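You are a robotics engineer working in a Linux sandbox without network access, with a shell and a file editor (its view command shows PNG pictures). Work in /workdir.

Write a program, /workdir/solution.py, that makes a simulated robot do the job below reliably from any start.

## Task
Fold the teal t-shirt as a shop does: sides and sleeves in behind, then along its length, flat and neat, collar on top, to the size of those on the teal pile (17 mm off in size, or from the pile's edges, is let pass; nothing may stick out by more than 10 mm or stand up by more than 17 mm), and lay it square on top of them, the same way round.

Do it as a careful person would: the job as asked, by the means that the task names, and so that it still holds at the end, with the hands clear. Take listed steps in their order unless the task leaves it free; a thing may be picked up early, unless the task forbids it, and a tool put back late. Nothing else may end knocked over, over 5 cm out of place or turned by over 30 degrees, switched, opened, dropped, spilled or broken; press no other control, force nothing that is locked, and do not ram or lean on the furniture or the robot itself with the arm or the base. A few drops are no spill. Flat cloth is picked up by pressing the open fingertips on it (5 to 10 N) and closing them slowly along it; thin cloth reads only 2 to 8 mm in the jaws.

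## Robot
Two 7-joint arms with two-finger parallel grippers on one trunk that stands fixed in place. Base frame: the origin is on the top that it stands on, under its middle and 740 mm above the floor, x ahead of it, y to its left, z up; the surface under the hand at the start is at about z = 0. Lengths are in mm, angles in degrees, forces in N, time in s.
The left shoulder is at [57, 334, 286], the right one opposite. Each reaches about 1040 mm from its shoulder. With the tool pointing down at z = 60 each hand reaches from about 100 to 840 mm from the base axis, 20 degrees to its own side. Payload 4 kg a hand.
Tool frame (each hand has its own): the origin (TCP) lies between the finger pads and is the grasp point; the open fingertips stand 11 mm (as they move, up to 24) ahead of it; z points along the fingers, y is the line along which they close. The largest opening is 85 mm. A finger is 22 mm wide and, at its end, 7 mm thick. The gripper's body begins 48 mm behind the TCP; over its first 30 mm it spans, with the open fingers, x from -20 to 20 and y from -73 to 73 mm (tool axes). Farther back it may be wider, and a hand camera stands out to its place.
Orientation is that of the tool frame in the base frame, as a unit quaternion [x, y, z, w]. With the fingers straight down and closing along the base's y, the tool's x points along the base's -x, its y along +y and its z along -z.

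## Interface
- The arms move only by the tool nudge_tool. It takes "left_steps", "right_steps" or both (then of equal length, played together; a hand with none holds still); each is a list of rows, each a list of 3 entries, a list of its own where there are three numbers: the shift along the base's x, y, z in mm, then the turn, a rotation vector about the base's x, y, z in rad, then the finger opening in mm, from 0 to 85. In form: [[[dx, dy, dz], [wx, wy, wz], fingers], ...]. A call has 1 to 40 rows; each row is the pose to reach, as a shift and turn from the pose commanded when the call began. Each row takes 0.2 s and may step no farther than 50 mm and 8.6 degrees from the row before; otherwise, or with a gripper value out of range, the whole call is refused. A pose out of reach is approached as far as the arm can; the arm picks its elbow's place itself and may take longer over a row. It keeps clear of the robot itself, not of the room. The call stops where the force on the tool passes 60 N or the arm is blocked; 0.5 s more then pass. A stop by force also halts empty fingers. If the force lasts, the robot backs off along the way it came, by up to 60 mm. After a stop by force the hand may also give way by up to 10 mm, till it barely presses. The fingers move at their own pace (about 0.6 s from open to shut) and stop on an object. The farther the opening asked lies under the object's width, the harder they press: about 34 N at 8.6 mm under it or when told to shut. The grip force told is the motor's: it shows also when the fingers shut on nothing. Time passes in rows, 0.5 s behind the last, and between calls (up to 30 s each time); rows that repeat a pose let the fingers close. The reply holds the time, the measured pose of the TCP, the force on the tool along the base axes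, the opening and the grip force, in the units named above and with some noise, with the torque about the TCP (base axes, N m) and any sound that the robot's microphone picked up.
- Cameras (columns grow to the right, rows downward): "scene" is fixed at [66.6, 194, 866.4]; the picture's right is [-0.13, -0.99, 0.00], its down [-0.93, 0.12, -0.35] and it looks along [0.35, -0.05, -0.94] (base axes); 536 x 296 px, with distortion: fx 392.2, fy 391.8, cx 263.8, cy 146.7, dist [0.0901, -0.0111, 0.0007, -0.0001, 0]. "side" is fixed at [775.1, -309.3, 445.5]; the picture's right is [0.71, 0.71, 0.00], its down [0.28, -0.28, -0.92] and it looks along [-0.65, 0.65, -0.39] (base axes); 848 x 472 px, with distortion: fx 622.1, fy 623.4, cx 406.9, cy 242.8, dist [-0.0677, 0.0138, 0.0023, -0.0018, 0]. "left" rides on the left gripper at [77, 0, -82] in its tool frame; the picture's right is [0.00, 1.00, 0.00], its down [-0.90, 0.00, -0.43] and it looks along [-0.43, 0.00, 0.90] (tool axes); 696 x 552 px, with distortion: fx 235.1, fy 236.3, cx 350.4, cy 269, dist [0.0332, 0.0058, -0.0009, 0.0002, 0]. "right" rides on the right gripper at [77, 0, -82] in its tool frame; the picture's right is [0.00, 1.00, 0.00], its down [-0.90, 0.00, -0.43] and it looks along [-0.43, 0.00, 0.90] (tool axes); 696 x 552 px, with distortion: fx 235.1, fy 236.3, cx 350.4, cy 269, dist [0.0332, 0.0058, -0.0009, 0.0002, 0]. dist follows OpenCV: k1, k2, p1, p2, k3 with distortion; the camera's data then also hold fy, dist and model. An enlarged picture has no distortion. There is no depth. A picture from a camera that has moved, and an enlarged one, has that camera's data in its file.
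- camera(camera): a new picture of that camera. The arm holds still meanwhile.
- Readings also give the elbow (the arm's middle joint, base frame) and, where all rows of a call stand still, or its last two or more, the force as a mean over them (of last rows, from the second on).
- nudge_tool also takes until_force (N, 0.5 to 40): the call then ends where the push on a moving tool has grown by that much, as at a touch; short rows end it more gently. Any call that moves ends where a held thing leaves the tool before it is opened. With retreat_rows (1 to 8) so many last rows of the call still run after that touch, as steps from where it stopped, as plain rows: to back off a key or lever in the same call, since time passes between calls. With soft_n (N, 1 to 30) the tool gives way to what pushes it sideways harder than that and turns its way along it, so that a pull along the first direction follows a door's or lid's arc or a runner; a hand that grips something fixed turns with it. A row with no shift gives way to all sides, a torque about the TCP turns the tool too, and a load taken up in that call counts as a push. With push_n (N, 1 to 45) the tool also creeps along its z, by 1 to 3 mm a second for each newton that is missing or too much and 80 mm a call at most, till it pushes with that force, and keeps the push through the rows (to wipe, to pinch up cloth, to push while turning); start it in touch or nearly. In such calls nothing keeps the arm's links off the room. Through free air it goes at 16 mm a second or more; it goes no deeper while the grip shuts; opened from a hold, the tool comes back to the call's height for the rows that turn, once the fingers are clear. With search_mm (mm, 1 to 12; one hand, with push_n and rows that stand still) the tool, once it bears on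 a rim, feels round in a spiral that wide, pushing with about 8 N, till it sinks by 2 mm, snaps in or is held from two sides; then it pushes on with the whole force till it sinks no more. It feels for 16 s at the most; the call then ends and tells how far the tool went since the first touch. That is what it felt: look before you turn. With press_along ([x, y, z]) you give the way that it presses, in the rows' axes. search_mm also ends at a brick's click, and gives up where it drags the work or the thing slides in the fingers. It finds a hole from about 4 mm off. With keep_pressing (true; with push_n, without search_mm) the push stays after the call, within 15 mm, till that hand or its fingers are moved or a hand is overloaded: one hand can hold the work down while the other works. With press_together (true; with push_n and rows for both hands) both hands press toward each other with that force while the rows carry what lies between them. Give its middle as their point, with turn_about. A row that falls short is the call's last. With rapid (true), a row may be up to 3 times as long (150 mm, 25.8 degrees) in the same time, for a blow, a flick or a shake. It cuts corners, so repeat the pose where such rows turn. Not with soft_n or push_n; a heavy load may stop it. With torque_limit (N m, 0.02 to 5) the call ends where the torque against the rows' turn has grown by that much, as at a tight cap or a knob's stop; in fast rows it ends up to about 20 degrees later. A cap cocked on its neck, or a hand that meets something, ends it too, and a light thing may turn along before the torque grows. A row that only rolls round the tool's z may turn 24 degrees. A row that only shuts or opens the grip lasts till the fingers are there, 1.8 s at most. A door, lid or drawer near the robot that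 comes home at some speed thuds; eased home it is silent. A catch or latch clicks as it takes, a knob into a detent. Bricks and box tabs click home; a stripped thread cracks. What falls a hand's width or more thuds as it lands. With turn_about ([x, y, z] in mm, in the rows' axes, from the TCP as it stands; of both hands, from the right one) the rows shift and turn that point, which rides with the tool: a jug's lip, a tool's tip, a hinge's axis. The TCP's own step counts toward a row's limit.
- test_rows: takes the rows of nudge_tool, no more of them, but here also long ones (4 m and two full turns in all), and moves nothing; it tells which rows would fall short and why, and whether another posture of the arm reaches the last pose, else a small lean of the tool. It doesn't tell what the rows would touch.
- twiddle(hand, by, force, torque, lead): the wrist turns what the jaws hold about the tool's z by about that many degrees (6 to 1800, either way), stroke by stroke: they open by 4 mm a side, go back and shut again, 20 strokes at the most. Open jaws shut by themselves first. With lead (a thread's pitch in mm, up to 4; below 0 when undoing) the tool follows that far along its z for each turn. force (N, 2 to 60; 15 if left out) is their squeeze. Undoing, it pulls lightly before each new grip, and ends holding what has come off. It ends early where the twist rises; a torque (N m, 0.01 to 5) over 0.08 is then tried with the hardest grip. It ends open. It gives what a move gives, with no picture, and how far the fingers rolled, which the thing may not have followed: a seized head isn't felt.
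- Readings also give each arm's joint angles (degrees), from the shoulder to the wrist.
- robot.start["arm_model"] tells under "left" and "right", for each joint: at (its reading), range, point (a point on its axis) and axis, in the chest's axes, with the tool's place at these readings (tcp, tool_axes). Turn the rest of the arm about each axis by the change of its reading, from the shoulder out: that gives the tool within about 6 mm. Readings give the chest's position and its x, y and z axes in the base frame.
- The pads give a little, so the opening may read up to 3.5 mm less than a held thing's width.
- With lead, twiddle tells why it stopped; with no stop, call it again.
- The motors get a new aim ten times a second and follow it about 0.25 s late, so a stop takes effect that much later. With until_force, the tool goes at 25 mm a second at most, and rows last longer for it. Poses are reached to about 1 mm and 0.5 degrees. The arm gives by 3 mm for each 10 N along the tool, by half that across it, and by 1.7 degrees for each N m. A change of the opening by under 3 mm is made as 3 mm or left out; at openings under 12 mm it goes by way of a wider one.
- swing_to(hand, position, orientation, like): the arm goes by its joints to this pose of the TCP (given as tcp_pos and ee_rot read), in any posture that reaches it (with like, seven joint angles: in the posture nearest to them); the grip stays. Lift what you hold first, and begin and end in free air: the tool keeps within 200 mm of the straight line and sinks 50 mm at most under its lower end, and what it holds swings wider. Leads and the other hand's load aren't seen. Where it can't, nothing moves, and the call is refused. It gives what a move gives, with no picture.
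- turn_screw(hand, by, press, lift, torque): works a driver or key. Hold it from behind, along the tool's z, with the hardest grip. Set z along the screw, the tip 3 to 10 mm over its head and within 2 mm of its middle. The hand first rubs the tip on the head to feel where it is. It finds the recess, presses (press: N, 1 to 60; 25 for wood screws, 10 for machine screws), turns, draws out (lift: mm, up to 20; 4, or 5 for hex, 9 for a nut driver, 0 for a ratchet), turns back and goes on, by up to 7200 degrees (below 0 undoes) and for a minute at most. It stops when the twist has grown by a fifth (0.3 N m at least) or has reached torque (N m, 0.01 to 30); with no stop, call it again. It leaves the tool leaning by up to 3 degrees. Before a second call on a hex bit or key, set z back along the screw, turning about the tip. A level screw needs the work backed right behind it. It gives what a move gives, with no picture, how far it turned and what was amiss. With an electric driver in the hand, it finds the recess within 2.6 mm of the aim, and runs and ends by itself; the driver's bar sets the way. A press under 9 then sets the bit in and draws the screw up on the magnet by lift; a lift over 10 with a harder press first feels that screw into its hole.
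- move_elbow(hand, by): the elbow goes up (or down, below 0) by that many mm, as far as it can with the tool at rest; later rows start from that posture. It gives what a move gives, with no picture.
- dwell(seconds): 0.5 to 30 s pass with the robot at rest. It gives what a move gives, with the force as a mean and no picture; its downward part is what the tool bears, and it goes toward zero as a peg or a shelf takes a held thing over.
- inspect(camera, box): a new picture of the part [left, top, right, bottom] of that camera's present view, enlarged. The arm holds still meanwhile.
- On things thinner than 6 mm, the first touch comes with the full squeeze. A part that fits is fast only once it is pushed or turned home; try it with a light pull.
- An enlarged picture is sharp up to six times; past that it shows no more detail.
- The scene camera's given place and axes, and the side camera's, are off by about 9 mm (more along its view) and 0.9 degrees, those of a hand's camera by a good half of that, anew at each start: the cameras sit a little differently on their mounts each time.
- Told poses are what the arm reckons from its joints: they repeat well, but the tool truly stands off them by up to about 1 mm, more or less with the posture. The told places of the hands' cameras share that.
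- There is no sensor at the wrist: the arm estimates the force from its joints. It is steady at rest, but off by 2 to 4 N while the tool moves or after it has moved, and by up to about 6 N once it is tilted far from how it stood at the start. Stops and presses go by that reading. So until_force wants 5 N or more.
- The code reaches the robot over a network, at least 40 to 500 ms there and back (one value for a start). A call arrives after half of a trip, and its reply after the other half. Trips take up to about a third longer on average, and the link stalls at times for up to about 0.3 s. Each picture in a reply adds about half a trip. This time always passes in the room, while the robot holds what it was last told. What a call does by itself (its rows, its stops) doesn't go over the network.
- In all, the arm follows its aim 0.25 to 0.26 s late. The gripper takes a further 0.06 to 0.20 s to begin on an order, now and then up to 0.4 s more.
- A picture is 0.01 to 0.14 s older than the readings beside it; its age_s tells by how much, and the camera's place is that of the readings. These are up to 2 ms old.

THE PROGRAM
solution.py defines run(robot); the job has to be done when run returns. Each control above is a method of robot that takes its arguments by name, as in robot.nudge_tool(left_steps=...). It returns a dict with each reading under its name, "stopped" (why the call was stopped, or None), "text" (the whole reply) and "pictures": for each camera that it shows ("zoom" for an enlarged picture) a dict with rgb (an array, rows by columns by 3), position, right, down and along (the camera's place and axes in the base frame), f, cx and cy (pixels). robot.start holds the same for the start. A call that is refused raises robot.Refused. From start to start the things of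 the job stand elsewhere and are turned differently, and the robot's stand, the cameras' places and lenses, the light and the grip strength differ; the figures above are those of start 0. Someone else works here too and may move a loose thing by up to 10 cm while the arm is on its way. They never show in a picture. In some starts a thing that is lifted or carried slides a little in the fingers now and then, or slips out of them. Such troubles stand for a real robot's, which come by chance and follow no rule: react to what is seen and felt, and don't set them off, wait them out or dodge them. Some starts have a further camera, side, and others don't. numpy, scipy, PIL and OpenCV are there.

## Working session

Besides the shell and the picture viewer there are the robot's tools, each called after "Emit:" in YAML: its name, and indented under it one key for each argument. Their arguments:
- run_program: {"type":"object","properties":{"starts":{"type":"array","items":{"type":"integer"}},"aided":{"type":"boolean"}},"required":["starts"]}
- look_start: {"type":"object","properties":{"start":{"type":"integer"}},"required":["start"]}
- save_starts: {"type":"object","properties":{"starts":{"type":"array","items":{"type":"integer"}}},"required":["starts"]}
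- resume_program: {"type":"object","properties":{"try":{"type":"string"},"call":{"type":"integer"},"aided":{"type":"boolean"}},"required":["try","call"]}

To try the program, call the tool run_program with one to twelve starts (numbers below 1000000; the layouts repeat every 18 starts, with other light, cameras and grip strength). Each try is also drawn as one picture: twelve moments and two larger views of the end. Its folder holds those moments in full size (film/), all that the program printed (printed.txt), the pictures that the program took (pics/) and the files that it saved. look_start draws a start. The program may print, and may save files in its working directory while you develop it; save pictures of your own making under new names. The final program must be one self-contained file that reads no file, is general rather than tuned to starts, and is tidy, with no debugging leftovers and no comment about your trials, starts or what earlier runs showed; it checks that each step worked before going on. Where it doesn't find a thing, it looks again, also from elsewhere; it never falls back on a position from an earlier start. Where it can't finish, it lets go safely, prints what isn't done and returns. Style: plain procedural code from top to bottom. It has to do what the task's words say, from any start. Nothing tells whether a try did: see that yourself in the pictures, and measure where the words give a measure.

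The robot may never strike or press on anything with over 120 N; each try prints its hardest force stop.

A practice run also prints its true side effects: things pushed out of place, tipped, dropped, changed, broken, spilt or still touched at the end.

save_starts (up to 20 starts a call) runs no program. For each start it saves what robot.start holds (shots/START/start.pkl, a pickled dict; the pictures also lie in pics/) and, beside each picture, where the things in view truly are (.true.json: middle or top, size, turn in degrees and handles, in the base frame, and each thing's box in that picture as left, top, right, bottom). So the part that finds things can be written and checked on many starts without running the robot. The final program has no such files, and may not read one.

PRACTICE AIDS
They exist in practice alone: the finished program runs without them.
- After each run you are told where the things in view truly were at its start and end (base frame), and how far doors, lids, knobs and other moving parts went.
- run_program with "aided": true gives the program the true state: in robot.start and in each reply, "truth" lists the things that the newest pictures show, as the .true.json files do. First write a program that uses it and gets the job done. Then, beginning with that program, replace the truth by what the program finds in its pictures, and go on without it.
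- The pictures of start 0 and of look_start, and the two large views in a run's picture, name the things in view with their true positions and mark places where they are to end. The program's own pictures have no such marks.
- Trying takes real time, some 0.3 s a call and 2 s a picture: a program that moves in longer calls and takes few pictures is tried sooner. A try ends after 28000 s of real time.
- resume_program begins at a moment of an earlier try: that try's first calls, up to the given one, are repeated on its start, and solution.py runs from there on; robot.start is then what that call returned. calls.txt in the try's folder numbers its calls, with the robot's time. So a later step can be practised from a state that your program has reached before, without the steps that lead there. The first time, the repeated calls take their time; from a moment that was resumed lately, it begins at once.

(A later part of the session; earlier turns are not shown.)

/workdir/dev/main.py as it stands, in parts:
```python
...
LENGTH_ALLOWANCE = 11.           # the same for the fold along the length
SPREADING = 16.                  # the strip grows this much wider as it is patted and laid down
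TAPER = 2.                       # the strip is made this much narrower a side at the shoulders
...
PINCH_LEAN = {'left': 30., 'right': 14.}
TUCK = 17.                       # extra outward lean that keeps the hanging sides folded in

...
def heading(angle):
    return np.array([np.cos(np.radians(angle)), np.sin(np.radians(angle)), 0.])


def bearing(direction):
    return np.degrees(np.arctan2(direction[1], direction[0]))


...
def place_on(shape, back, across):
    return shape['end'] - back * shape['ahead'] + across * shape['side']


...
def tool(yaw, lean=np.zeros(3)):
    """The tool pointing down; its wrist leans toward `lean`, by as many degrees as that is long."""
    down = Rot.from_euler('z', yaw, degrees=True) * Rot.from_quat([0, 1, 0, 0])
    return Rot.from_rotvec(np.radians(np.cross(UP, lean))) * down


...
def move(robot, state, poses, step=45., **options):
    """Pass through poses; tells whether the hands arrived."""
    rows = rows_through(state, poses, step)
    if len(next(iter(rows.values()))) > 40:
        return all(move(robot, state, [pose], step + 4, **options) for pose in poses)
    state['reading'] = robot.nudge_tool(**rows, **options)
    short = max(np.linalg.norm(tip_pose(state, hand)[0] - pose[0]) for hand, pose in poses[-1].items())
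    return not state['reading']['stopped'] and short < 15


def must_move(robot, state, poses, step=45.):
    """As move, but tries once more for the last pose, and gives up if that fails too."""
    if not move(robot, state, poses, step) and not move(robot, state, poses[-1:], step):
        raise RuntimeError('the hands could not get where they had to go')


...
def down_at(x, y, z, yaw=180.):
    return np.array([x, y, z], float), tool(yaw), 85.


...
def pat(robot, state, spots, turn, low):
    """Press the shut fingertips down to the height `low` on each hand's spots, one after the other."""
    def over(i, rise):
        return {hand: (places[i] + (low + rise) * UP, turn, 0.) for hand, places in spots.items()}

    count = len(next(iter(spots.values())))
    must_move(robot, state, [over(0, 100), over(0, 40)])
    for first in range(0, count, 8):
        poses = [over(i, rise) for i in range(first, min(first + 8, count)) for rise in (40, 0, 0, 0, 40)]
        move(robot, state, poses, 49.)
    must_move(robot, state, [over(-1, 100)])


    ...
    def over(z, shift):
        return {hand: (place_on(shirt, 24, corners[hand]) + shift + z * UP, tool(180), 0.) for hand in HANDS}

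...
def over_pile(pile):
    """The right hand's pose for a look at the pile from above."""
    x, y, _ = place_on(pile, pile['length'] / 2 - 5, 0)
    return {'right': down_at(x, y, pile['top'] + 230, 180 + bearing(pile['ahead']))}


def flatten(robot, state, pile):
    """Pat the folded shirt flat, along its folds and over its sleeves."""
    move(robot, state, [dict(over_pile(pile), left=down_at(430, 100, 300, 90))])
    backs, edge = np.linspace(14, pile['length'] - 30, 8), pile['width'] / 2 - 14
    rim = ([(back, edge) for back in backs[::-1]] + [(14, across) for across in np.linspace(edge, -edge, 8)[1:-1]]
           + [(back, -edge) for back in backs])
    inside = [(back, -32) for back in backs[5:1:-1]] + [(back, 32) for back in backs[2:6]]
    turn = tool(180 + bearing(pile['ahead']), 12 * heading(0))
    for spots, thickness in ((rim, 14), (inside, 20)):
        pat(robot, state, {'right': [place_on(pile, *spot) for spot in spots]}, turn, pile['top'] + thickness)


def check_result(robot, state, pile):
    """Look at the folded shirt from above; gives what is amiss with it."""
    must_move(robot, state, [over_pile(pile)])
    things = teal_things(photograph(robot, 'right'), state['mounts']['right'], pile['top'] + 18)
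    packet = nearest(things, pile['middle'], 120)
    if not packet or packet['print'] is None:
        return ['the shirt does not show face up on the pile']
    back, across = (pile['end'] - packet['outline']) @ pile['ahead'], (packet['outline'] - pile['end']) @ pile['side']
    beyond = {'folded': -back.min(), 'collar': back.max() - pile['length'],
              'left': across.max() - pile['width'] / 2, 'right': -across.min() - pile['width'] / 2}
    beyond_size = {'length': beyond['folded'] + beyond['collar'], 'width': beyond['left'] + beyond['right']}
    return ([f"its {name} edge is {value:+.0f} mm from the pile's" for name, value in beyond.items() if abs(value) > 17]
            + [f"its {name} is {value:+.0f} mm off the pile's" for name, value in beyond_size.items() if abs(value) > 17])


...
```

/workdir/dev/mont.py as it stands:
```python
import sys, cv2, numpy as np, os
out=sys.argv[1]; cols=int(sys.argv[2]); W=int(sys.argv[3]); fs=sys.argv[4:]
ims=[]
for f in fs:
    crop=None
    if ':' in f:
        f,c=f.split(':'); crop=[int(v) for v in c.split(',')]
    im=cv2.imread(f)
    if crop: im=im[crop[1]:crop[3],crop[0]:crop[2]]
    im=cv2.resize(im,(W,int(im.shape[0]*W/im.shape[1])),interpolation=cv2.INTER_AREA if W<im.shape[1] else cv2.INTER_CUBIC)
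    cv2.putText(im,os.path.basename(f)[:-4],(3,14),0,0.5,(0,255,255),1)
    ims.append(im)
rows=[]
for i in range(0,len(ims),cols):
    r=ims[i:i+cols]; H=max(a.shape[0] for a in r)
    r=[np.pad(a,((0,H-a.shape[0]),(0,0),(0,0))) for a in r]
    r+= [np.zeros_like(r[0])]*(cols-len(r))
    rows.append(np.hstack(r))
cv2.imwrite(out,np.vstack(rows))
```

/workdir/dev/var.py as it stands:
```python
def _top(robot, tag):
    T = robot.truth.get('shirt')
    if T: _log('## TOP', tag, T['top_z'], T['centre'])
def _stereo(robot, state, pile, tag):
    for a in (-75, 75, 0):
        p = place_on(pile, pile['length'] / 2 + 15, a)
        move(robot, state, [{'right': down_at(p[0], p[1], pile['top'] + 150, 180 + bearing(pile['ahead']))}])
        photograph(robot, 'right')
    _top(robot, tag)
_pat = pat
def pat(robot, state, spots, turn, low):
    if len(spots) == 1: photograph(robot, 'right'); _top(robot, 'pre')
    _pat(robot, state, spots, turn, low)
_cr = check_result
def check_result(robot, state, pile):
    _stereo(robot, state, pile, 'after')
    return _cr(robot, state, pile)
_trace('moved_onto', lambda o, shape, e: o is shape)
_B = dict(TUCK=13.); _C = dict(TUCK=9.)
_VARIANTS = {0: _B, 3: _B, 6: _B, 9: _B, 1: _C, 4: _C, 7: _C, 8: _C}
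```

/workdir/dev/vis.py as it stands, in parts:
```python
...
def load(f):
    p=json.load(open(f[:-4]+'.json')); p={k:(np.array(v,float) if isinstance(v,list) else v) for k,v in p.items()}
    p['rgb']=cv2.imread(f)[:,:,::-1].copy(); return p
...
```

View /tmp/a.png

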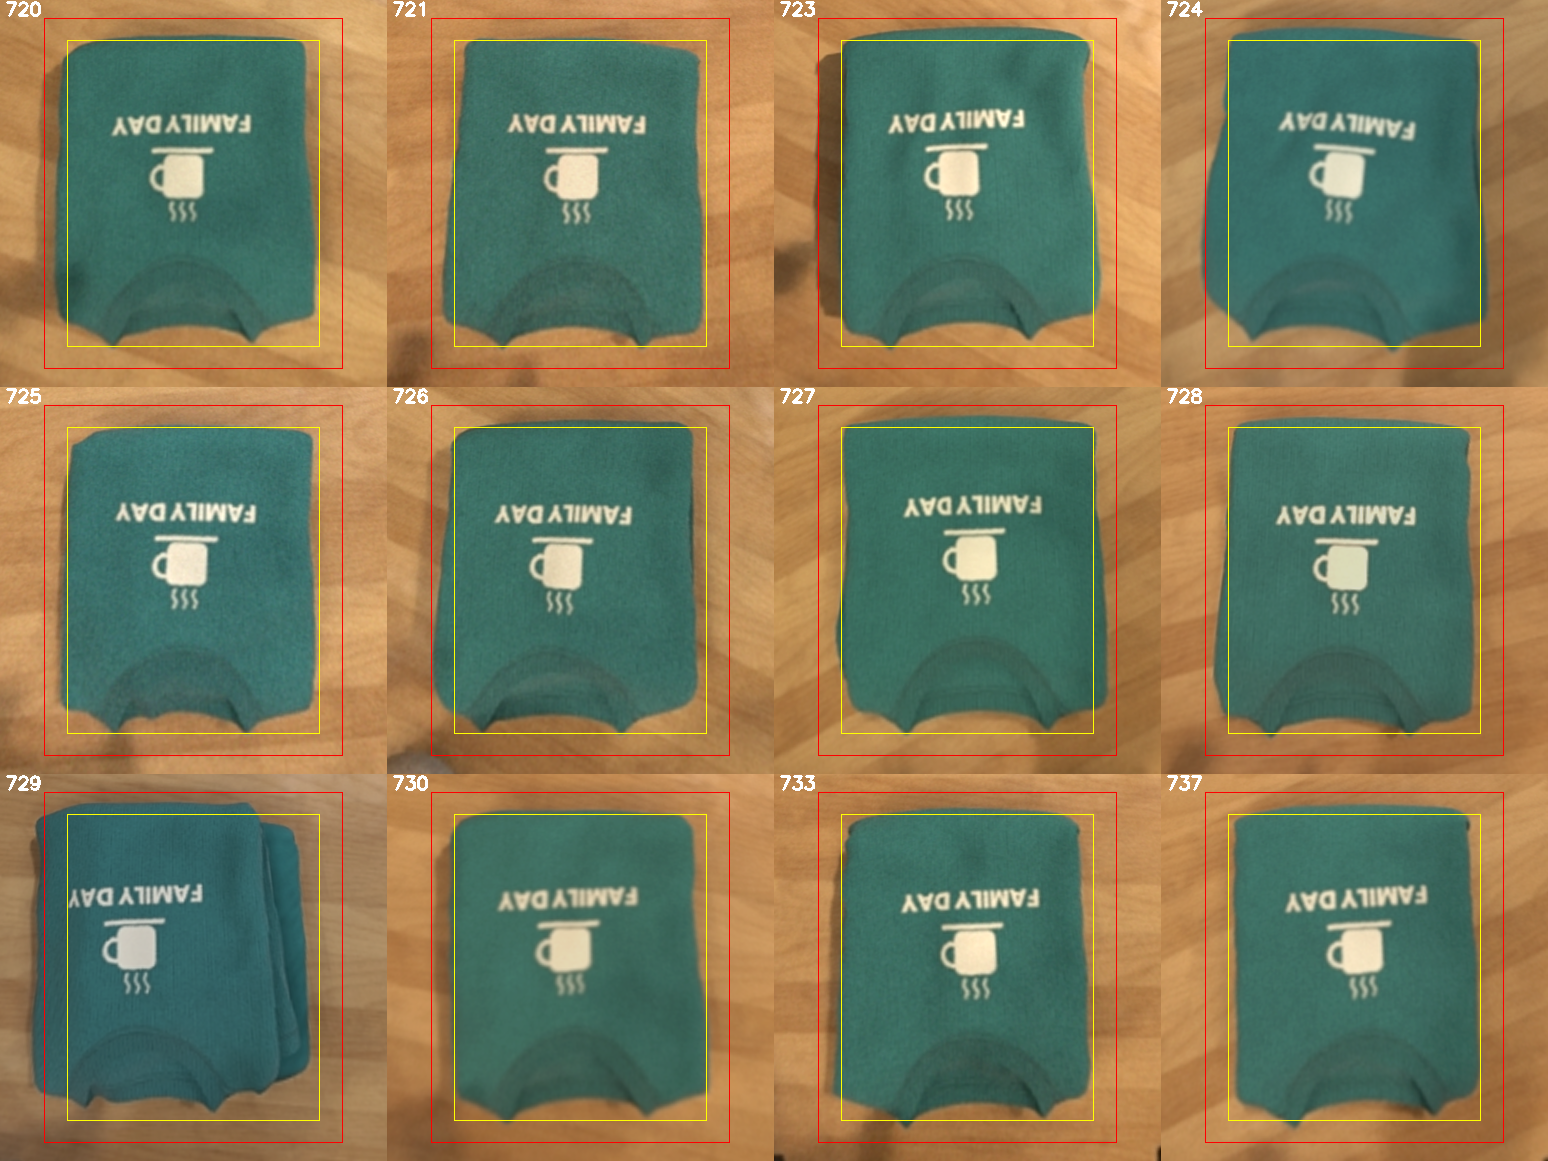

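```bash
cd /workdir; grep -n "" runs/012_start729/log.txt | sed -n '105,165p' | cut -c1-150 | awk 'NR<42 || NR>50'; ls runs/012_start729/pics/*.png | tail -9; python dev/mont.py /tmp/a.png 3 560 $(ls runs/012_start729/pics/*.png | tail -7 | head -3)
```

```text
105:85 nudge t=199.1 | l 429,100,324.2 Fz-0.5 gap 85.1/0 | r 315,-427,77.1 Fz2.0 gap 0.0/18  
106:86 nudge t=199.8 | l 430,100,324.1 Fz-0.5 gap 85.1/0 | r 316,-428,75.7 Fz2.9 gap 0.0/18  
107:87 nudge t=200.6 | l 429,100,324.1 Fz-0.4 gap 85.1/0 | r 316,-427,77.1 Fz1.4 gap 0.0/18  
108:88 nudge t=201.3 | l 430,100,324.1 Fz-0.4 gap 85.1/0 | r 316,-427,116.2 Fz-0.3 gap 0.0/18  
109:89 nudge t=202.1 | l 429,100,324.2 Fz-0.5 gap 85.1/0 | r 340,-424,115.6 Fz0.4 gap 0.0/18  
110:90 nudge t=202.8 | l 429,100,324.1 Fz-0.4 gap 85.1/0 | r 342,-424,77.0 Fz3.6 gap 0.0/18  
111:91 nudge t=203.6 | l 429,100,324.1 Fz-0.5 gap 85.1/0 | r 341,-424,76.4 Fz3.8 gap 0.0/18  
112:92 nudge t=204.3 | l 429,100,324.1 Fz-0.4 gap 85.1/0 | r 341,-425,76.2 Fz3.3 gap 0.0/18  
113:93 nudge t=205.1 | l 430,100,324.1 Fz-0.2 gap 85.1/0 | r 340,-425,115.7 Fz-0.9 gap 0.0/18  
114:94 nudge t=205.8 | l 429,100,324.2 Fz-0.3 gap 85.1/0 | r 367,-422,116.3 Fz1.3 gap 0.0/18  
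115:95 nudge t=206.6 | l 429,100,324.1 Fz-0.2 gap 85.1/0 | r 366,-421,76.5 Fz3.2 gap 0.0/18  
116:96 nudge t=207.3 | l 430,100,324.1 Fz-0.3 gap 85.1/0 | r 367,-421,76.8 Fz2.5 gap 0.0/18  
117:97 nudge t=208.1 | l 429,100,324.1 Fz-0.3 gap 85.1/0 | r 367,-422,76.3 Fz2.9 gap 0.0/18  
118:98 nudge t=208.9 | l 430,100,324.1 Fz-0.2 gap 85.1/0 | r 366,-422,115.5 Fz-0.2 gap 0.0/18  
119:99 nudge t=209.7 | l 429,100,324.2 Fz-0.1 gap 85.1/0 | r 393,-419,116.5 Fz1.0 gap 0.0/18  
120:100 nudge t=210.4 | l 429,100,324.1 Fz-0.2 gap 85.1/0 | r 393,-419,76.9 Fz2.8 gap 0.0/18  
121:101 nudge t=211.2 | l 429,100,324.1 Fz-0.2 gap 85.1/0 | r 393,-419,76.1 Fz3.3 gap 0.0/18  
122:102 nudge t=211.9 | l 429,100,324.1 Fz-0.2 gap 85.1/0 | r 393,-419,76.5 Fz2.4 gap 0.0/18  
123:103 nudge t=212.8 | l 430,100,324.1 Fz-0.3 gap 85.1/0 | r 392,-418,115.8 Fz0.2 gap 0.0/18  
124:104 nudge t=213.8 | l 430,100,324.1 Fz-0.1 gap 85.1/0 | r 385,-356,116.6 Fz-0.1 gap 0.0/18  
125:105 nudge t=214.5 | l 429,100,324.1 Fz-0.2 gap 85.1/0 | r 386,-356,75.9 Fz3.3 gap 0.0/18  
126:106 nudge t=215.2 | l 430,100,324.1 Fz-0.2 gap 85.1/0 | r 386,-355,76.5 Fz2.3 gap 0.0/18  
127:107 nudge t=216.0 | l 429,100,324.1 Fz-0.2 gap 85.1/0 | r 386,-355,75.8 Fz2.5 gap 0.0/18  
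128:108 nudge t=216.9 | l 430,100,324.1 Fz-0.2 gap 85.1/0 | r 385,-355,116.8 Fz0.6 gap 0.0/18  
129:109 nudge t=217.6 | l 430,100,324.1 Fz-0.2 gap 85.1/0 | r 360,-358,116.6 Fz0.4 gap 0.0/18  
130:110 nudge t=218.4 | l 429,100,324.2 Fz-0.4 gap 85.1/0 | r 360,-358,76.2 Fz4.5 gap 0.0/18  
131:111 nudge t=219.1 | l 430,100,324.1 Fz-0.4 gap 85.1/0 | r 360,-358,76.4 Fz4.1 gap 0.0/18  
132:112 nudge t=219.9 | l 429,100,324.2 Fz-0.3 gap 85.1/0 | r 360,-358,76.4 Fz3.5 gap 0.0/18  
133:113 nudge t=220.6 | l 430,100,324.1 Fz-0.3 gap 85.1/0 | r 361,-358,116.2 Fz0.9 gap 0.0/18  
134:114 nudge t=221.3 | l 430,100,324.1 Fz-0.3 gap 85.1/0 | r 334,-361,115.7 Fz1.6 gap 0.0/17  
135:115 nudge t=222.1 | l 429,100,324.2 Fz-0.2 gap 85.1/0 | r 335,-361,76.4 Fz3.9 gap 0.0/18  
136:116 nudge t=222.8 | l 429,100,324.1 Fz-0.2 gap 85.1/0 | r 334,-361,76.7 Fz3.5 gap 0.0/17  
137:117 nudge t=223.6 | l 429,100,324.1 Fz-0.2 gap 85.1/0 | r 334,-361,76.7 Fz3.4 gap 0.0/18  
138:118 nudge t=224.3 | l 430,100,324.1 Fz-0.1 gap 85.1/0 | r 336,-360,116.0 Fz0.0 gap 0.0/18  
139:119 nudge t=225.1 | l 430,100,324.1 Fz-0.3 gap 85.1/0 | r 308,-363,115.8 Fz0.7 gap 0.0/18  
140:120 nudge t=225.8 | l 429,100,324.2 Fz-0.2 gap 85.1/0 | r 309,-363,77.4 Fz4.0 gap 0.0/18  
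141:121 nudge t=226.6 | l 429,100,324.1 Fz-0.2 gap 85.1/0 | r 309,-364,76.5 Fz5.6 gap 0.0/17  
142:122 nudge t=227.3 | l 429,100,324.1 Fz-0.1 gap 85.1/0 | r 309,-363,76.2 Fz7.1 gap 0.0/18  
143:123 nudge t=228.1 | l 430,100,324.1 Fz-0.3 gap 85.1/0 | r 308,-364,114.7 Fz-0.2 gap 0.0/18  
144:124 nudge t=229.0 | l 430,100,324.1 Fz-0.2 gap 85.1/0 | r 309,-364,176.8 Fz0.1 gap 0.0/17  
145:125 nudge t=230.2 | l 429,100,324.1 Fz-0.2 gap 85.1/0 | r 330,-468,206.5 Fz-0.5 gap 85.1/0  
runs/012_start729/pics/080_left.png
runs/012_start729/pics/081_right.png
runs/012_start729/pics/089_left.png
runs/012_start729/pics/097_right.png
runs/012_start729/pics/105_right.png
runs/012_start729/pics/152_right.png
runs/012_start729/pics/154_right.png
runs/012_start729/pics/156_right.png
runs/012_start729/pics/158_right.png
```

View /tmp/a.png

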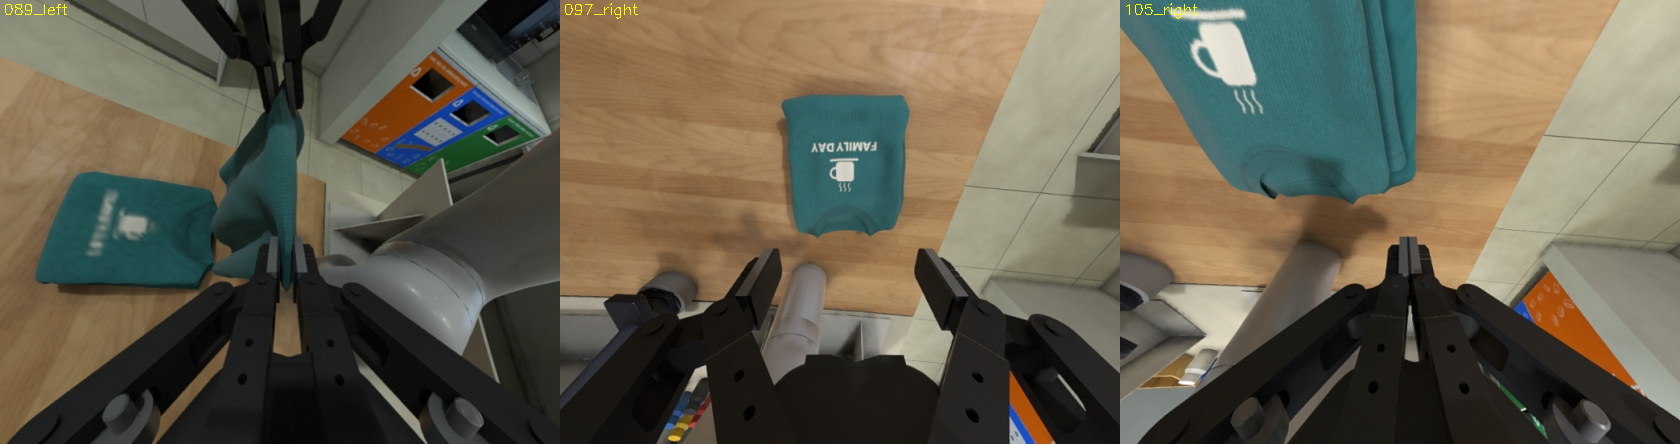

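```bash
cd /workdir; grep -n "" runs/012_start729/log.txt | sed -n '84,103p' | cut -c1-190; python - <<'E'
import sys,pickle; sys.path.insert(0,'dev')
m,p=pickle.load(open('runs/012_start729/state.pkl','rb')); print(p['end'],p['width'],p['length'],p['top'],m)
E
IDX=-6 python dev/final_view.py /tmp/a.png 012
```

```text
84:## pinch (True, [8.1, 7.6])
85:68 nudge t=154.4 | l 400,130,292.7 Fz-2.6 gap 7.6/11 | r 408,-16,292.2 Fz-0.6 gap 7.1/21  
86:69 nudge t=158.3 | l 210,-329,315.3 Fz-1.3 gap 7.1/11 | r 228,-473,314.0 Fz-1.5 gap 6.9/21  
87:70 camera {'camera': 'left'}
88:## moved_onto True
89:71 nudge t=160.4 | l 208,-330,236.9 Fz-2.5 gap 7.1/11 | r 229,-474,236.0 Fz-0.1 gap 6.9/21  
90:72 nudge t=162.9 | l 418,-308,83.0 Fz-1.0 gap 7.1/10 | r 441,-450,80.7 Fz0.4 gap 6.9/21  
91:73 nudge t=164.4 | l 428,-308,122.6 Fz0.1 gap 44.4/0 | r 450,-449,120.5 Fz-0.3 gap 43.9/0  
92:74 nudge t=166.3 | l 398,-263,223.2 Fz-0.5 gap 44.4/0 | r 422,-500,223.8 Fz0.6 gap 43.9/0  
93:75 nudge t=169.4 | l 430,100,324.3 Fz-0.6 gap 85.1/0 | r 342,-391,287.1 Fz-0.8 gap 84.9/0  
94:76 camera {'camera': 'right'}
95:## TOP pre 78.0 [352.0, -395.0, 54.0]
96:77 nudge t=171.4 | l 430,100,324.2 Fz-0.3 gap 85.1/0 | r 252,-321,110.3 Fz1.5 gap 0.0/18  
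97:78 nudge t=179.9 | l 430,100,324.0 Fz-0.2 gap 85.1/0 | r 433,-302,110.2 Fz-1.1 gap 0.0/18  
98:79 nudge t=188.7 | l 430,100,324.0 Fz-0.6 gap 85.1/0 | r 423,-464,110.5 Fz-1.0 gap 0.0/18  
99:80 nudge t=195.2 | l 430,100,324.1 Fz-0.4 gap 85.1/0 | r 269,-480,110.3 Fz0.0 gap 0.0/18  
100:81 nudge t=196.2 | l 430,100,324.0 Fz-0.4 gap 85.1/0 | r 269,-480,170.1 Fz-0.3 gap 0.0/18  
101:82 camera {'camera': 'right'}
102:## TOP pre 72.0 [352.0, -358.0, 50.0]
103:83 nudge t=197.6 | l 430,100,324.4 Fz-0.3 gap 85.1/0 | r 315,-427,116.1 Fz1.4 gap 0.0/18  
[ 449.52212543 -380.37194496    0.        ] 189.07129094677884 224.77174818104197 32.79344277457727 {'left': array([-0.66063767,  0.67211163, -5.85490115, -0.39580569, -0.06379263,
       -0.37144965]), 'right': array([-3.48506018,  2.24877217, -2.77271984, -0.1714033 ,  0.09884627,
       -0.04473098])}
```

View /tmp/a.png

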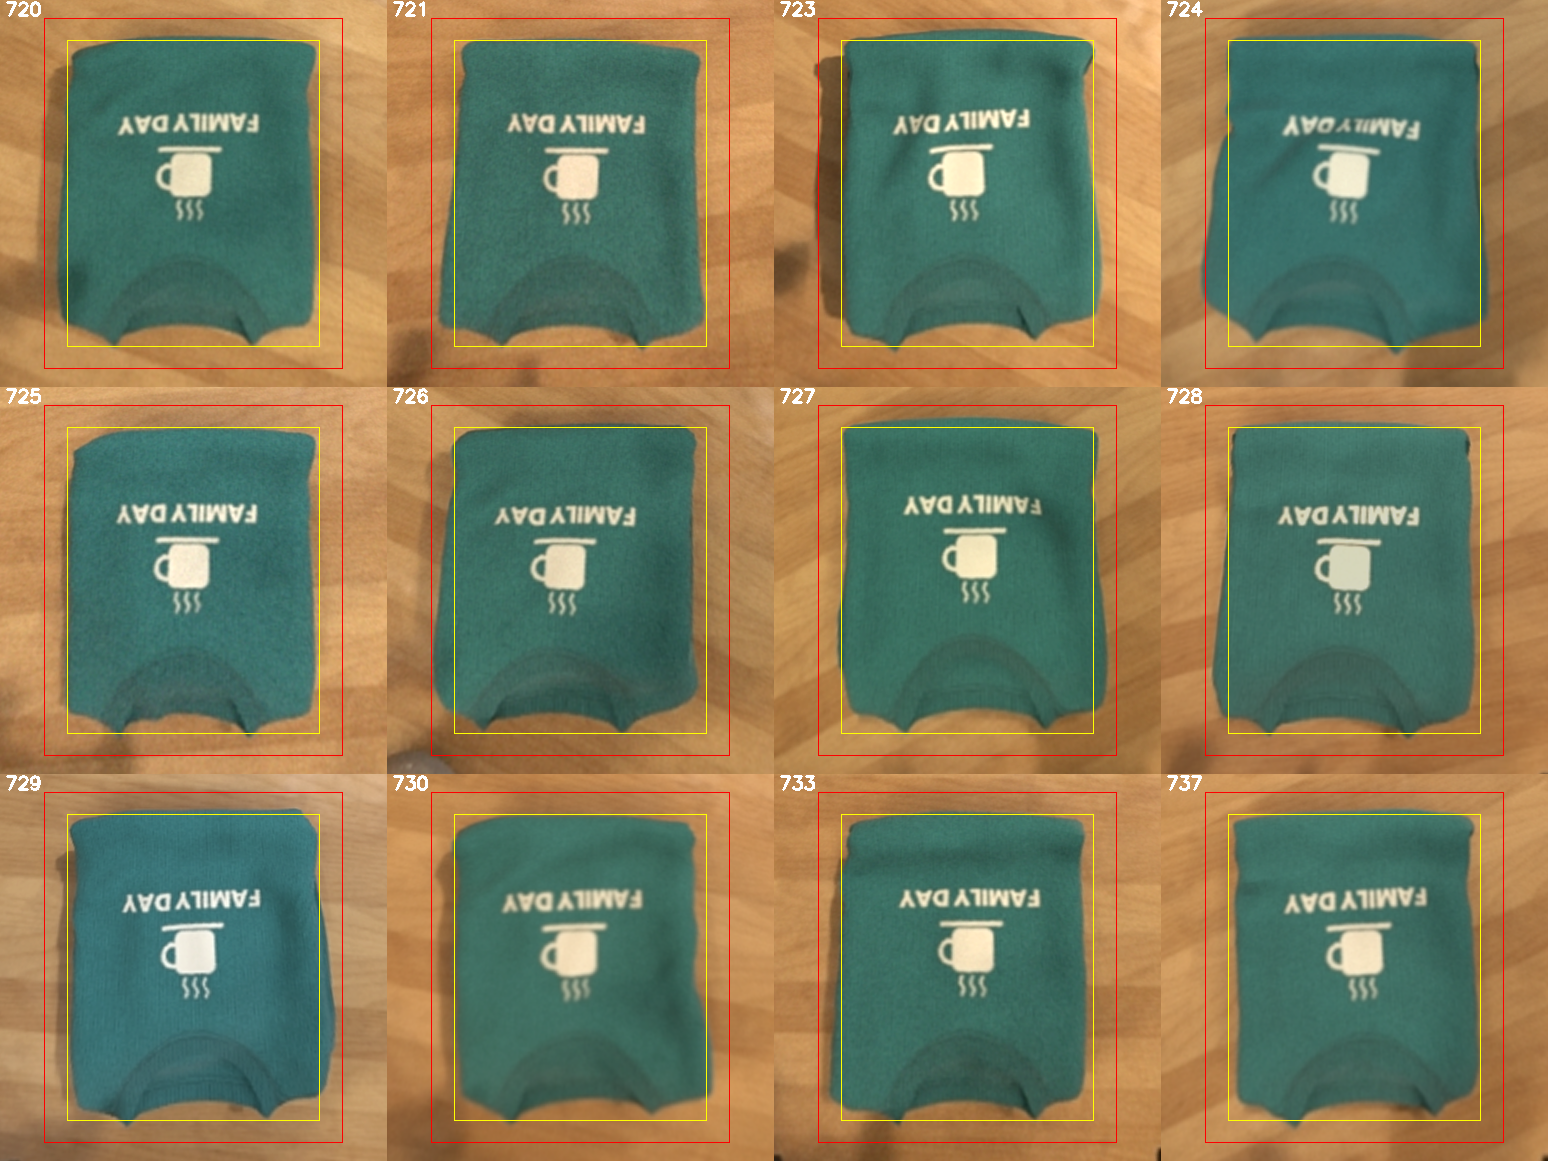

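```bash
cd /workdir; grep -h "## TOP" runs/010_start54{0,2,8,9}/log.txt | tr '\n' ';'; echo; cp dev/main.py dev/main012.py; python - <<'E'
s=open('dev/main.py').read()
def rep(a,b):
    global s
    assert s.count(a)==1,(s.count(a),a); s=s.replace(a,b)
rep("SPREADING = 16. ","SPREADING = 15. "); rep("TUCK = 17. ","TUCK = 16. ")
rep("""        return all(move(robot, state, [pose], step + 4, **options) for pose in poses)
""","""        half = len(poses) // 2
        return all(move(robot, state, part, step, **options) for part in (poses[:half], poses[half:]))
""")
rep("""    must_move(robot, state, [over(0, 100), over(0, 40)])
    for first in range(0, count, 8):
        poses = [over(i, rise) for i in range(first, min(first + 8, count)) for rise in (40, 0, 0, 0, 40)]
        move(robot, state, poses, 49.)
    must_move(robot, state, [over(-1, 100)])
""","""    must_move(robot, state, [over(0, 100), over(0, 40)])
    move(robot, state, [over(i, rise) for i in range(count) for rise in (40, 0, 0, 0, 40)], 49.)
    must_move(robot, state, [over(-1, 100)])
""")
old=s[s.index('    """Pat the folded shirt flat, along'):s.index("def check_result")]
rep(old,'''    """Pat the folded shirt flat; each pat draws it a little, so they go to its two sides by turns."""
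    move(robot, state, [dict(over_pile(pile), left=down_at(430, 100, 300, 90))])
    edge, backs = pile['width'] / 2 - 18, np.linspace(16, pile['length'] - 40, 7)
    spots = [(back, (-1) ** i * across) for i, back in enumerate(backs[::-1]) for across in (edge, -edge)]
    spots += [(16, share * edge) for share in (-0.6, -0.2, 0.2, 0.6)]
    spots += [(back, (-1) ** i * across) for i, back in enumerate(backs[2:6]) for across in (28, -28)]
    turn = tool(180 + bearing(pile['ahead']), 12 * heading(0))
    pat(robot, state, {'right': [place_on(pile, *spot) for spot in spots]}, turn, pile['top'] + 18)


''')
open('dev/main.py','w').write(s)
E
sed -i 's/^_VARIANTS = .*/_VARIANTS = {}/' dev/var.py; cat dev/main.py dev/wrap.py dev/var.py > solution.py; python -c "import solution"
```

```text
## TOP before 78.0 [430.0, -295.0, 55.0];## TOP left 79.0 [430.0, -294.0, 54.0];## TOP right 74.0 [430.0, -294.0, 54.0];## TOP far 73.0 [430.0, -293.0, 53.0];## TOP after 73.0 [430.0, -293.0, 53.0];## TOP before 75.0 [346.0, -400.0, 54.0];## TOP left 74.0 [346.0, -398.0, 53.0];## TOP right 71.0 [346.0, -398.0, 53.0];## TOP far 70.0 [346.0, -398.0, 53.0];## TOP after 70.0 [346.0, -398.0, 53.0];## TOP before 74.0 [319.0, -357.0, 54.0];## TOP left 74.0 [319.0, -354.0, 53.0];## TOP right 69.0 [318.0, -356.0, 52.0];## TOP far 69.0 [320.0, -356.0, 52.0];## TOP after 69.0 [320.0, -356.0, 52.0];## TOP before 77.0 [350.0, -393.0, 53.0];## TOP left 77.0 [350.0, -393.0, 53.0];## TOP right 69.0 [350.0, -393.0, 52.0];## TOP far 68.0 [350.0, -393.0, 52.0];## TOP after 68.0 [350.0, -393.0, 52.0];
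```

Emit:
run_program:
  starts: [1082,1091,1092,1094,1095,1096,1089,1084,1083,1086,1085,1080]
  aided: false

```text
start 1082: the program ran to its end; ended at 253 s after 92 calls; force stops 0; side effects: none; picture: runs/013_start1082/film.png
truly, at the start (base frame, mm): teal t-shirt middle [339.0, 79.0, 2.0], its own corners (two of the hem, then the upper outer ends) [[542.0, -121.0, 2.0], [593.0, 208.0, 2.0], [265.0, 346.0, 3.0], [187.0, -153.0, 3.0]], the middle of its top edge [139.0, 110.0, 2.0], 100% lying open; folded teal t-shirt middle [335.0, -401.0, 31.0], turned 86.0 degrees; folded teal t-shirt middle [326.0, -388.0, 10.0], turned 83.0 degrees
truly, at the end (base frame, mm): teal t-shirt middle [348.0, -397.0, 53.0], its own corners (two of the hem, then the upper outer ends) [[243.0, -431.0, 45.0], [253.0, -351.0, 53.0], [304.0, -450.0, 55.0], [296.0, -384.0, 50.0]], the middle of its top edge [236.0, -368.0, 44.0], 28% lying open; folded teal t-shirt middle [335.0, -401.0, 31.0], turned 86.0 degrees; folded teal t-shirt middle [326.0, -388.0, 10.0], turned 83.0 degrees
The shirt is folded and lies square on the pile.

start 1091: the program ran to its end; ended at 210 s after 86 calls; force stops 0; side effects: none; picture: runs/013_start1091/film.png
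truly, at the start (base frame, mm): teal t-shirt middle [370.0, 96.0, 2.0], its own corners (two of the hem, then the upper outer ends) [[611.0, -57.0, 2.0], [592.0, 276.0, 2.0], [241.0, 342.0, 3.0], [270.0, -162.0, 3.0]], the middle of its top edge [167.0, 85.0, 2.0], 100% lying open; folded teal t-shirt middle [342.0, -350.0, 31.0], turned 94.0 degrees; folded teal t-shirt middle [328.0, -345.0, 10.0], turned 91.0 degrees
truly, at the end (base frame, mm): teal t-shirt middle [355.0, -346.0, 53.0], its own corners (two of the hem, then the upper outer ends) [[268.0, -360.0, 50.0], [264.0, -326.0, 50.0], [310.0, -407.0, 57.0], [303.0, -357.0, 48.0]], the middle of its top edge [237.0, -348.0, 43.0], 28% lying open; folded teal t-shirt middle [342.0, -350.0, 31.0], turned 94.0 degrees; folded teal t-shirt middle [328.0, -345.0, 10.0], turned 91.0 degrees
The shirt is folded and lies square on the pile.

start 1092: the program ran to its end; ended at 215 s after 86 calls; force stops 0; side effects: none; picture: runs/013_start1092/film.png
truly, at the start (base frame, mm): teal t-shirt middle [355.0, 99.0, 2.0], its own corners (two of the hem, then the upper outer ends) [[605.0, -38.0, 2.0], [565.0, 292.0, 2.0], [212.0, 336.0, 2.0], [272.0, -165.0, 3.0]], the middle of its top edge [154.0, 75.0, 2.0], 100% lying open; folded teal t-shirt middle [339.0, -390.0, 31.0], turned 92.0 degrees; folded teal t-shirt middle [328.0, -383.0, 10.0], turned 89.0 degrees
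truly, at the end (base frame, mm): teal t-shirt middle [353.0, -389.0, 53.0], its own corners (two of the hem, then the upper outer ends) [[261.0, -429.0, 49.0], [263.0, -351.0, 46.0], [313.0, -452.0, 59.0], [308.0, -398.0, 46.0]], the middle of its top edge [232.0, -387.0, 43.0], 29% lying open; folded teal t-shirt middle [339.0, -390.0, 31.0], turned 92.0 degrees; folded teal t-shirt middle [328.0, -383.0, 10.0], turned 89.0 degrees
The shirt is folded and lies square on the pile.

start 1094: the program ran to its end; ended at 227 s after 92 calls; force stops 0; side effects: none; picture: runs/013_start1094/film.png
truly, at the start (base frame, mm): teal t-shirt middle [344.0, 73.0, 2.0], its own corners (two of the hem, then the upper outer ends) [[584.0, -81.0, 2.0], [566.0, 251.0, 2.0], [216.0, 318.0, 3.0], [243.0, -186.0, 3.0]], the middle of its top edge [141.0, 62.0, 2.0], 100% lying open; folded teal t-shirt middle [378.0, -401.0, 31.0], turned 122.0 degrees; folded teal t-shirt middle [366.0, -397.0, 10.0], turned 119.0 degrees
truly, at the end (base frame, mm): teal t-shirt middle [388.0, -390.0, 52.0], its own corners (two of the hem, then the upper outer ends) [[340.0, -505.0, 44.0], [286.0, -410.0, 48.0], [365.0, -463.0, 52.0], [360.0, -431.0, 47.0]], the middle of its top edge [282.0, -442.0, 43.0], 30% lying open; folded teal t-shirt middle [378.0, -401.0, 31.0], turned 122.0 degrees; folded teal t-shirt middle [366.0, -397.0, 10.0], turned 119.0 degrees
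Not done as asked: the shirt lies on the pile, but its width is +29 mm off the pile's

start 1095: the program ran to its end; ended at 192 s after 86 calls; force stops 0; side effects: none; picture: runs/013_start1095/film.png
truly, at the start (base frame, mm): teal t-shirt middle [386.0, 96.0, 2.0], its own corners (two of the hem, then the upper outer ends) [[623.0, -64.0, 2.0], [612.0, 269.0, 2.0], [264.0, 344.0, 3.0], [279.0, -160.0, 3.0]], the middle of its top edge [183.0, 89.0, 2.0], 100% lying open; folded teal t-shirt middle [390.0, -340.0, 31.0], turned 104.0 degrees; folded teal t-shirt middle [377.0, -341.0, 10.0], turned 101.0 degrees
truly, at the end (base frame, mm): teal t-shirt middle [399.0, -335.0, 53.0], its own corners (two of the hem, then the upper outer ends) [[315.0, -392.0, 48.0], [308.0, -318.0, 46.0], [367.0, -394.0, 55.0], [357.0, -359.0, 47.0]], the middle of its top edge [282.0, -364.0, 43.0], 30% lying open; folded teal t-shirt middle [390.0, -340.0, 31.0], turned 104.0 degrees; folded teal t-shirt middle [377.0, -341.0, 10.0], turned 101.0 degrees
The shirt is folded and lies square on the pile.

start 1096: the program ran to its end; ended at 218 s after 86 calls; force stops 0; side effects: none; picture: runs/013_start1096/film.png
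truly, at the start (base frame, mm): teal t-shirt middle [381.0, 65.0, 2.0], its own corners (two of the hem, then the upper outer ends) [[619.0, -93.0, 2.0], [606.0, 240.0, 2.0], [256.0, 312.0, 3.0], [276.0, -192.0, 3.0]], the middle of its top edge [178.0, 57.0, 2.0], 100% lying open; folded teal t-shirt middle [337.0, -411.0, 31.0], turned 95.0 degrees; folded teal t-shirt middle [323.0, -407.0, 10.0], turned 92.0 degrees
truly, at the end (base frame, mm): teal t-shirt middle [349.0, -406.0, 52.0], its own corners (two of the hem, then the upper outer ends) [[249.0, -466.0, 46.0], [244.0, -377.0, 49.0], [313.0, -467.0, 55.0], [301.0, -423.0, 49.0]], the middle of its top edge [234.0, -398.0, 43.0], 28% lying open; folded teal t-shirt middle [337.0, -411.0, 31.0], turned 95.0 degrees; folded teal t-shirt middle [323.0, -407.0, 10.0], turned 92.0 degrees
The shirt is folded and lies square on the pile.

start 1089: the program ran to its end; ended at 233 s after 92 calls; force stops 0; side effects: none; picture: runs/013_start1089/film.png
truly, at the start (base frame, mm): teal t-shirt middle [299.0, 94.0, 2.0], its own corners (two of the hem, then the upper outer ends) [[538.0, -62.0, 2.0], [522.0, 271.0, 2.0], [173.0, 340.0, 3.0], [196.0, -164.0, 3.0]], the middle of its top edge [96.0, 84.0, 2.0], 100% lying open; folded teal t-shirt middle [338.0, -391.0, 31.0], turned 95.0 degrees; folded teal t-shirt middle [325.0, -388.0, 10.0], turned 93.0 degrees
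truly, at the end (base frame, mm): teal t-shirt middle [349.0, -389.0, 53.0], its own corners (two of the hem, then the upper outer ends) [[265.0, -424.0, 48.0], [257.0, -364.0, 50.0], [305.0, -445.0, 55.0], [299.0, -399.0, 46.0]], the middle of its top edge [231.0, -397.0, 43.0], 29% lying open; folded teal t-shirt middle [338.0, -391.0, 31.0], turned 95.0 degrees; folded teal t-shirt middle [325.0, -388.0, 10.0], turned 93.0 degrees
The shirt is folded and lies square on the pile.

start 1084: the program ran to its end; ended at 213 s after 92 calls; force stops 0; side effects: none; picture: runs/013_start1084/film.png
truly, at the start (base frame, mm): teal t-shirt middle [322.0, 59.0, 2.0], its own corners (two of the hem, then the upper outer ends) [[537.0, -128.0, 2.0], [568.0, 203.0, 2.0], [232.0, 321.0, 3.0], [184.0, -181.0, 3.0]], the middle of its top edge [120.0, 79.0, 2.0], 100% lying open; folded teal t-shirt middle [312.0, -357.0, 31.0], turned 65.0 degrees; folded teal t-shirt middle [308.0, -351.0, 10.0], turned 62.0 degrees
truly, at the end (base frame, mm): teal t-shirt middle [324.0, -363.0, 54.0], its own corners (two of the hem, then the upper outer ends) [[220.0, -347.0, 50.0], [260.0, -317.0, 50.0], [247.0, -391.0, 57.0], [287.0, -336.0, 50.0]], the middle of its top edge [221.0, -311.0, 43.0], 27% lying open; folded teal t-shirt middle [312.0, -357.0, 31.0], turned 65.0 degrees; folded teal t-shirt middle [308.0, -351.0, 10.0], turned 62.0 degrees
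The shirt is folded and lies square on the pile.

start 1083: the program ran to its end; ended at 191 s after 84 calls; force stops 0; side effects: none; picture: runs/013_start1083/film.png
truly, at the start (base frame, mm): teal t-shirt middle [387.0, 34.0, 2.0], its own corners (two of the hem, then the upper outer ends) [[614.0, -139.0, 2.0], [623.0, 194.0, 2.0], [279.0, 289.0, 3.0], [266.0, -215.0, 3.0]], the middle of its top edge [184.0, 39.0, 2.0], 100% lying open; folded teal t-shirt middle [342.0, -345.0, 31.0], turned 117.0 degrees; folded teal t-shirt middle [330.0, -340.0, 10.0], turned 115.0 degrees
truly, at the end (base frame, mm): teal t-shirt middle [353.0, -335.0, 52.0], its own corners (two of the hem, then the upper outer ends) [[298.0, -438.0, 44.0], [245.0, -330.0, 46.0], [337.0, -411.0, 55.0], [316.0, -357.0, 46.0]], the middle of its top edge [242.0, -384.0, 43.0], 31% lying open; folded teal t-shirt middle [342.0, -345.0, 31.0], turned 117.0 degrees; folded teal t-shirt middle [330.0, -340.0, 10.0], turned 115.0 degrees
Not done as asked: the shirt lies on the pile, but its width is +18 mm off the pile's

start 1086: the program ran to its end; ended at 256 s after 95 calls; force stops 0; side effects: none; picture: runs/013_start1086/film.png
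truly, at the start (base frame, mm): teal t-shirt middle [320.0, 54.0, 2.0], its own corners (two of the hem, then the upper outer ends) [[568.0, -87.0, 2.0], [533.0, 244.0, 2.0], [179.0, 293.0, 3.0], [235.0, -208.0, 2.0]], the middle of its top edge [118.0, 33.0, 2.0], 100% lying open; folded teal t-shirt middle [312.0, -365.0, 31.0], turned 117.0 degrees; folded teal t-shirt middle [300.0, -360.0, 10.0], turned 114.0 degrees
truly, at the end (base frame, mm): teal t-shirt middle [323.0, -357.0, 53.0], its own corners (two of the hem, then the upper outer ends) [[257.0, -447.0, 45.0], [223.0, -363.0, 48.0], [299.0, -430.0, 55.0], [281.0, -377.0, 46.0]], the middle of its top edge [214.0, -406.0, 43.0], 29% lying open; folded teal t-shirt middle [312.0, -365.0, 31.0], turned 117.0 degrees; folded teal t-shirt middle [300.0, -360.0, 10.0], turned 114.0 degrees
The shirt is folded and lies square on the pile.

start 1085: the program ran to its end; ended at 231 s after 92 calls; force stops 0; side effects: none; picture: runs/013_start1085/film.png
truly, at the start (base frame, mm): teal t-shirt middle [324.0, 143.0, 2.0], its own corners (two of the hem, then the upper outer ends) [[560.0, -17.0, 2.0], [550.0, 316.0, 2.0], [202.0, 391.0, 3.0], [219.0, -113.0, 2.0]], the middle of its top edge [121.0, 136.0, 2.0], 100% lying open; folded teal t-shirt middle [417.0, -292.0, 31.0], turned 85.0 degrees; folded teal t-shirt middle [408.0, -279.0, 10.0], turned 82.0 degrees
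truly, at the end (base frame, mm): teal t-shirt middle [432.0, -293.0, 54.0], its own corners (two of the hem, then the upper outer ends) [[332.0, -303.0, 50.0], [341.0, -234.0, 47.0], [384.0, -343.0, 59.0], [382.0, -293.0, 52.0]], the middle of its top edge [315.0, -287.0, 45.0], 28% lying open; folded teal t-shirt middle [417.0, -292.0, 31.0], turned 85.0 degrees; folded teal t-shirt middle [408.0, -279.0, 10.0], turned 82.0 degrees
The shirt is folded and lies square on the pile.

start 1080: the program ran to its end; ended at 188 s after 86 calls; force stops 0; side effects: none; picture: runs/013_start1080/film.png
truly, at the start (base frame, mm): teal t-shirt middle [371.0, 119.0, 2.0], its own corners (two of the hem, then the upper outer ends) [[597.0, -55.0, 2.0], [608.0, 278.0, 2.0], [264.0, 375.0, 3.0], [248.0, -129.0, 3.0]], the middle of its top edge [168.0, 126.0, 2.0], 100% lying open; folded teal t-shirt middle [419.0, -300.0, 31.0], turned 110.0 degrees; folded teal t-shirt middle [406.0, -299.0, 10.0], turned 107.0 degrees
truly, at the end (base frame, mm): teal t-shirt middle [429.0, -296.0, 53.0], its own corners (two of the hem, then the upper outer ends) [[349.0, -329.0, 50.0], [315.0, -286.0, 52.0], [422.0, -369.0, 56.0], [385.0, -317.0, 48.0]], the middle of its top edge [319.0, -339.0, 43.0], 29% lying open; folded teal t-shirt middle [419.0, -300.0, 31.0], turned 110.0 degrees; folded teal t-shirt middle [406.0, -299.0, 10.0], turned 107.0 degrees
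The shirt is folded and lies square on the pile.
```

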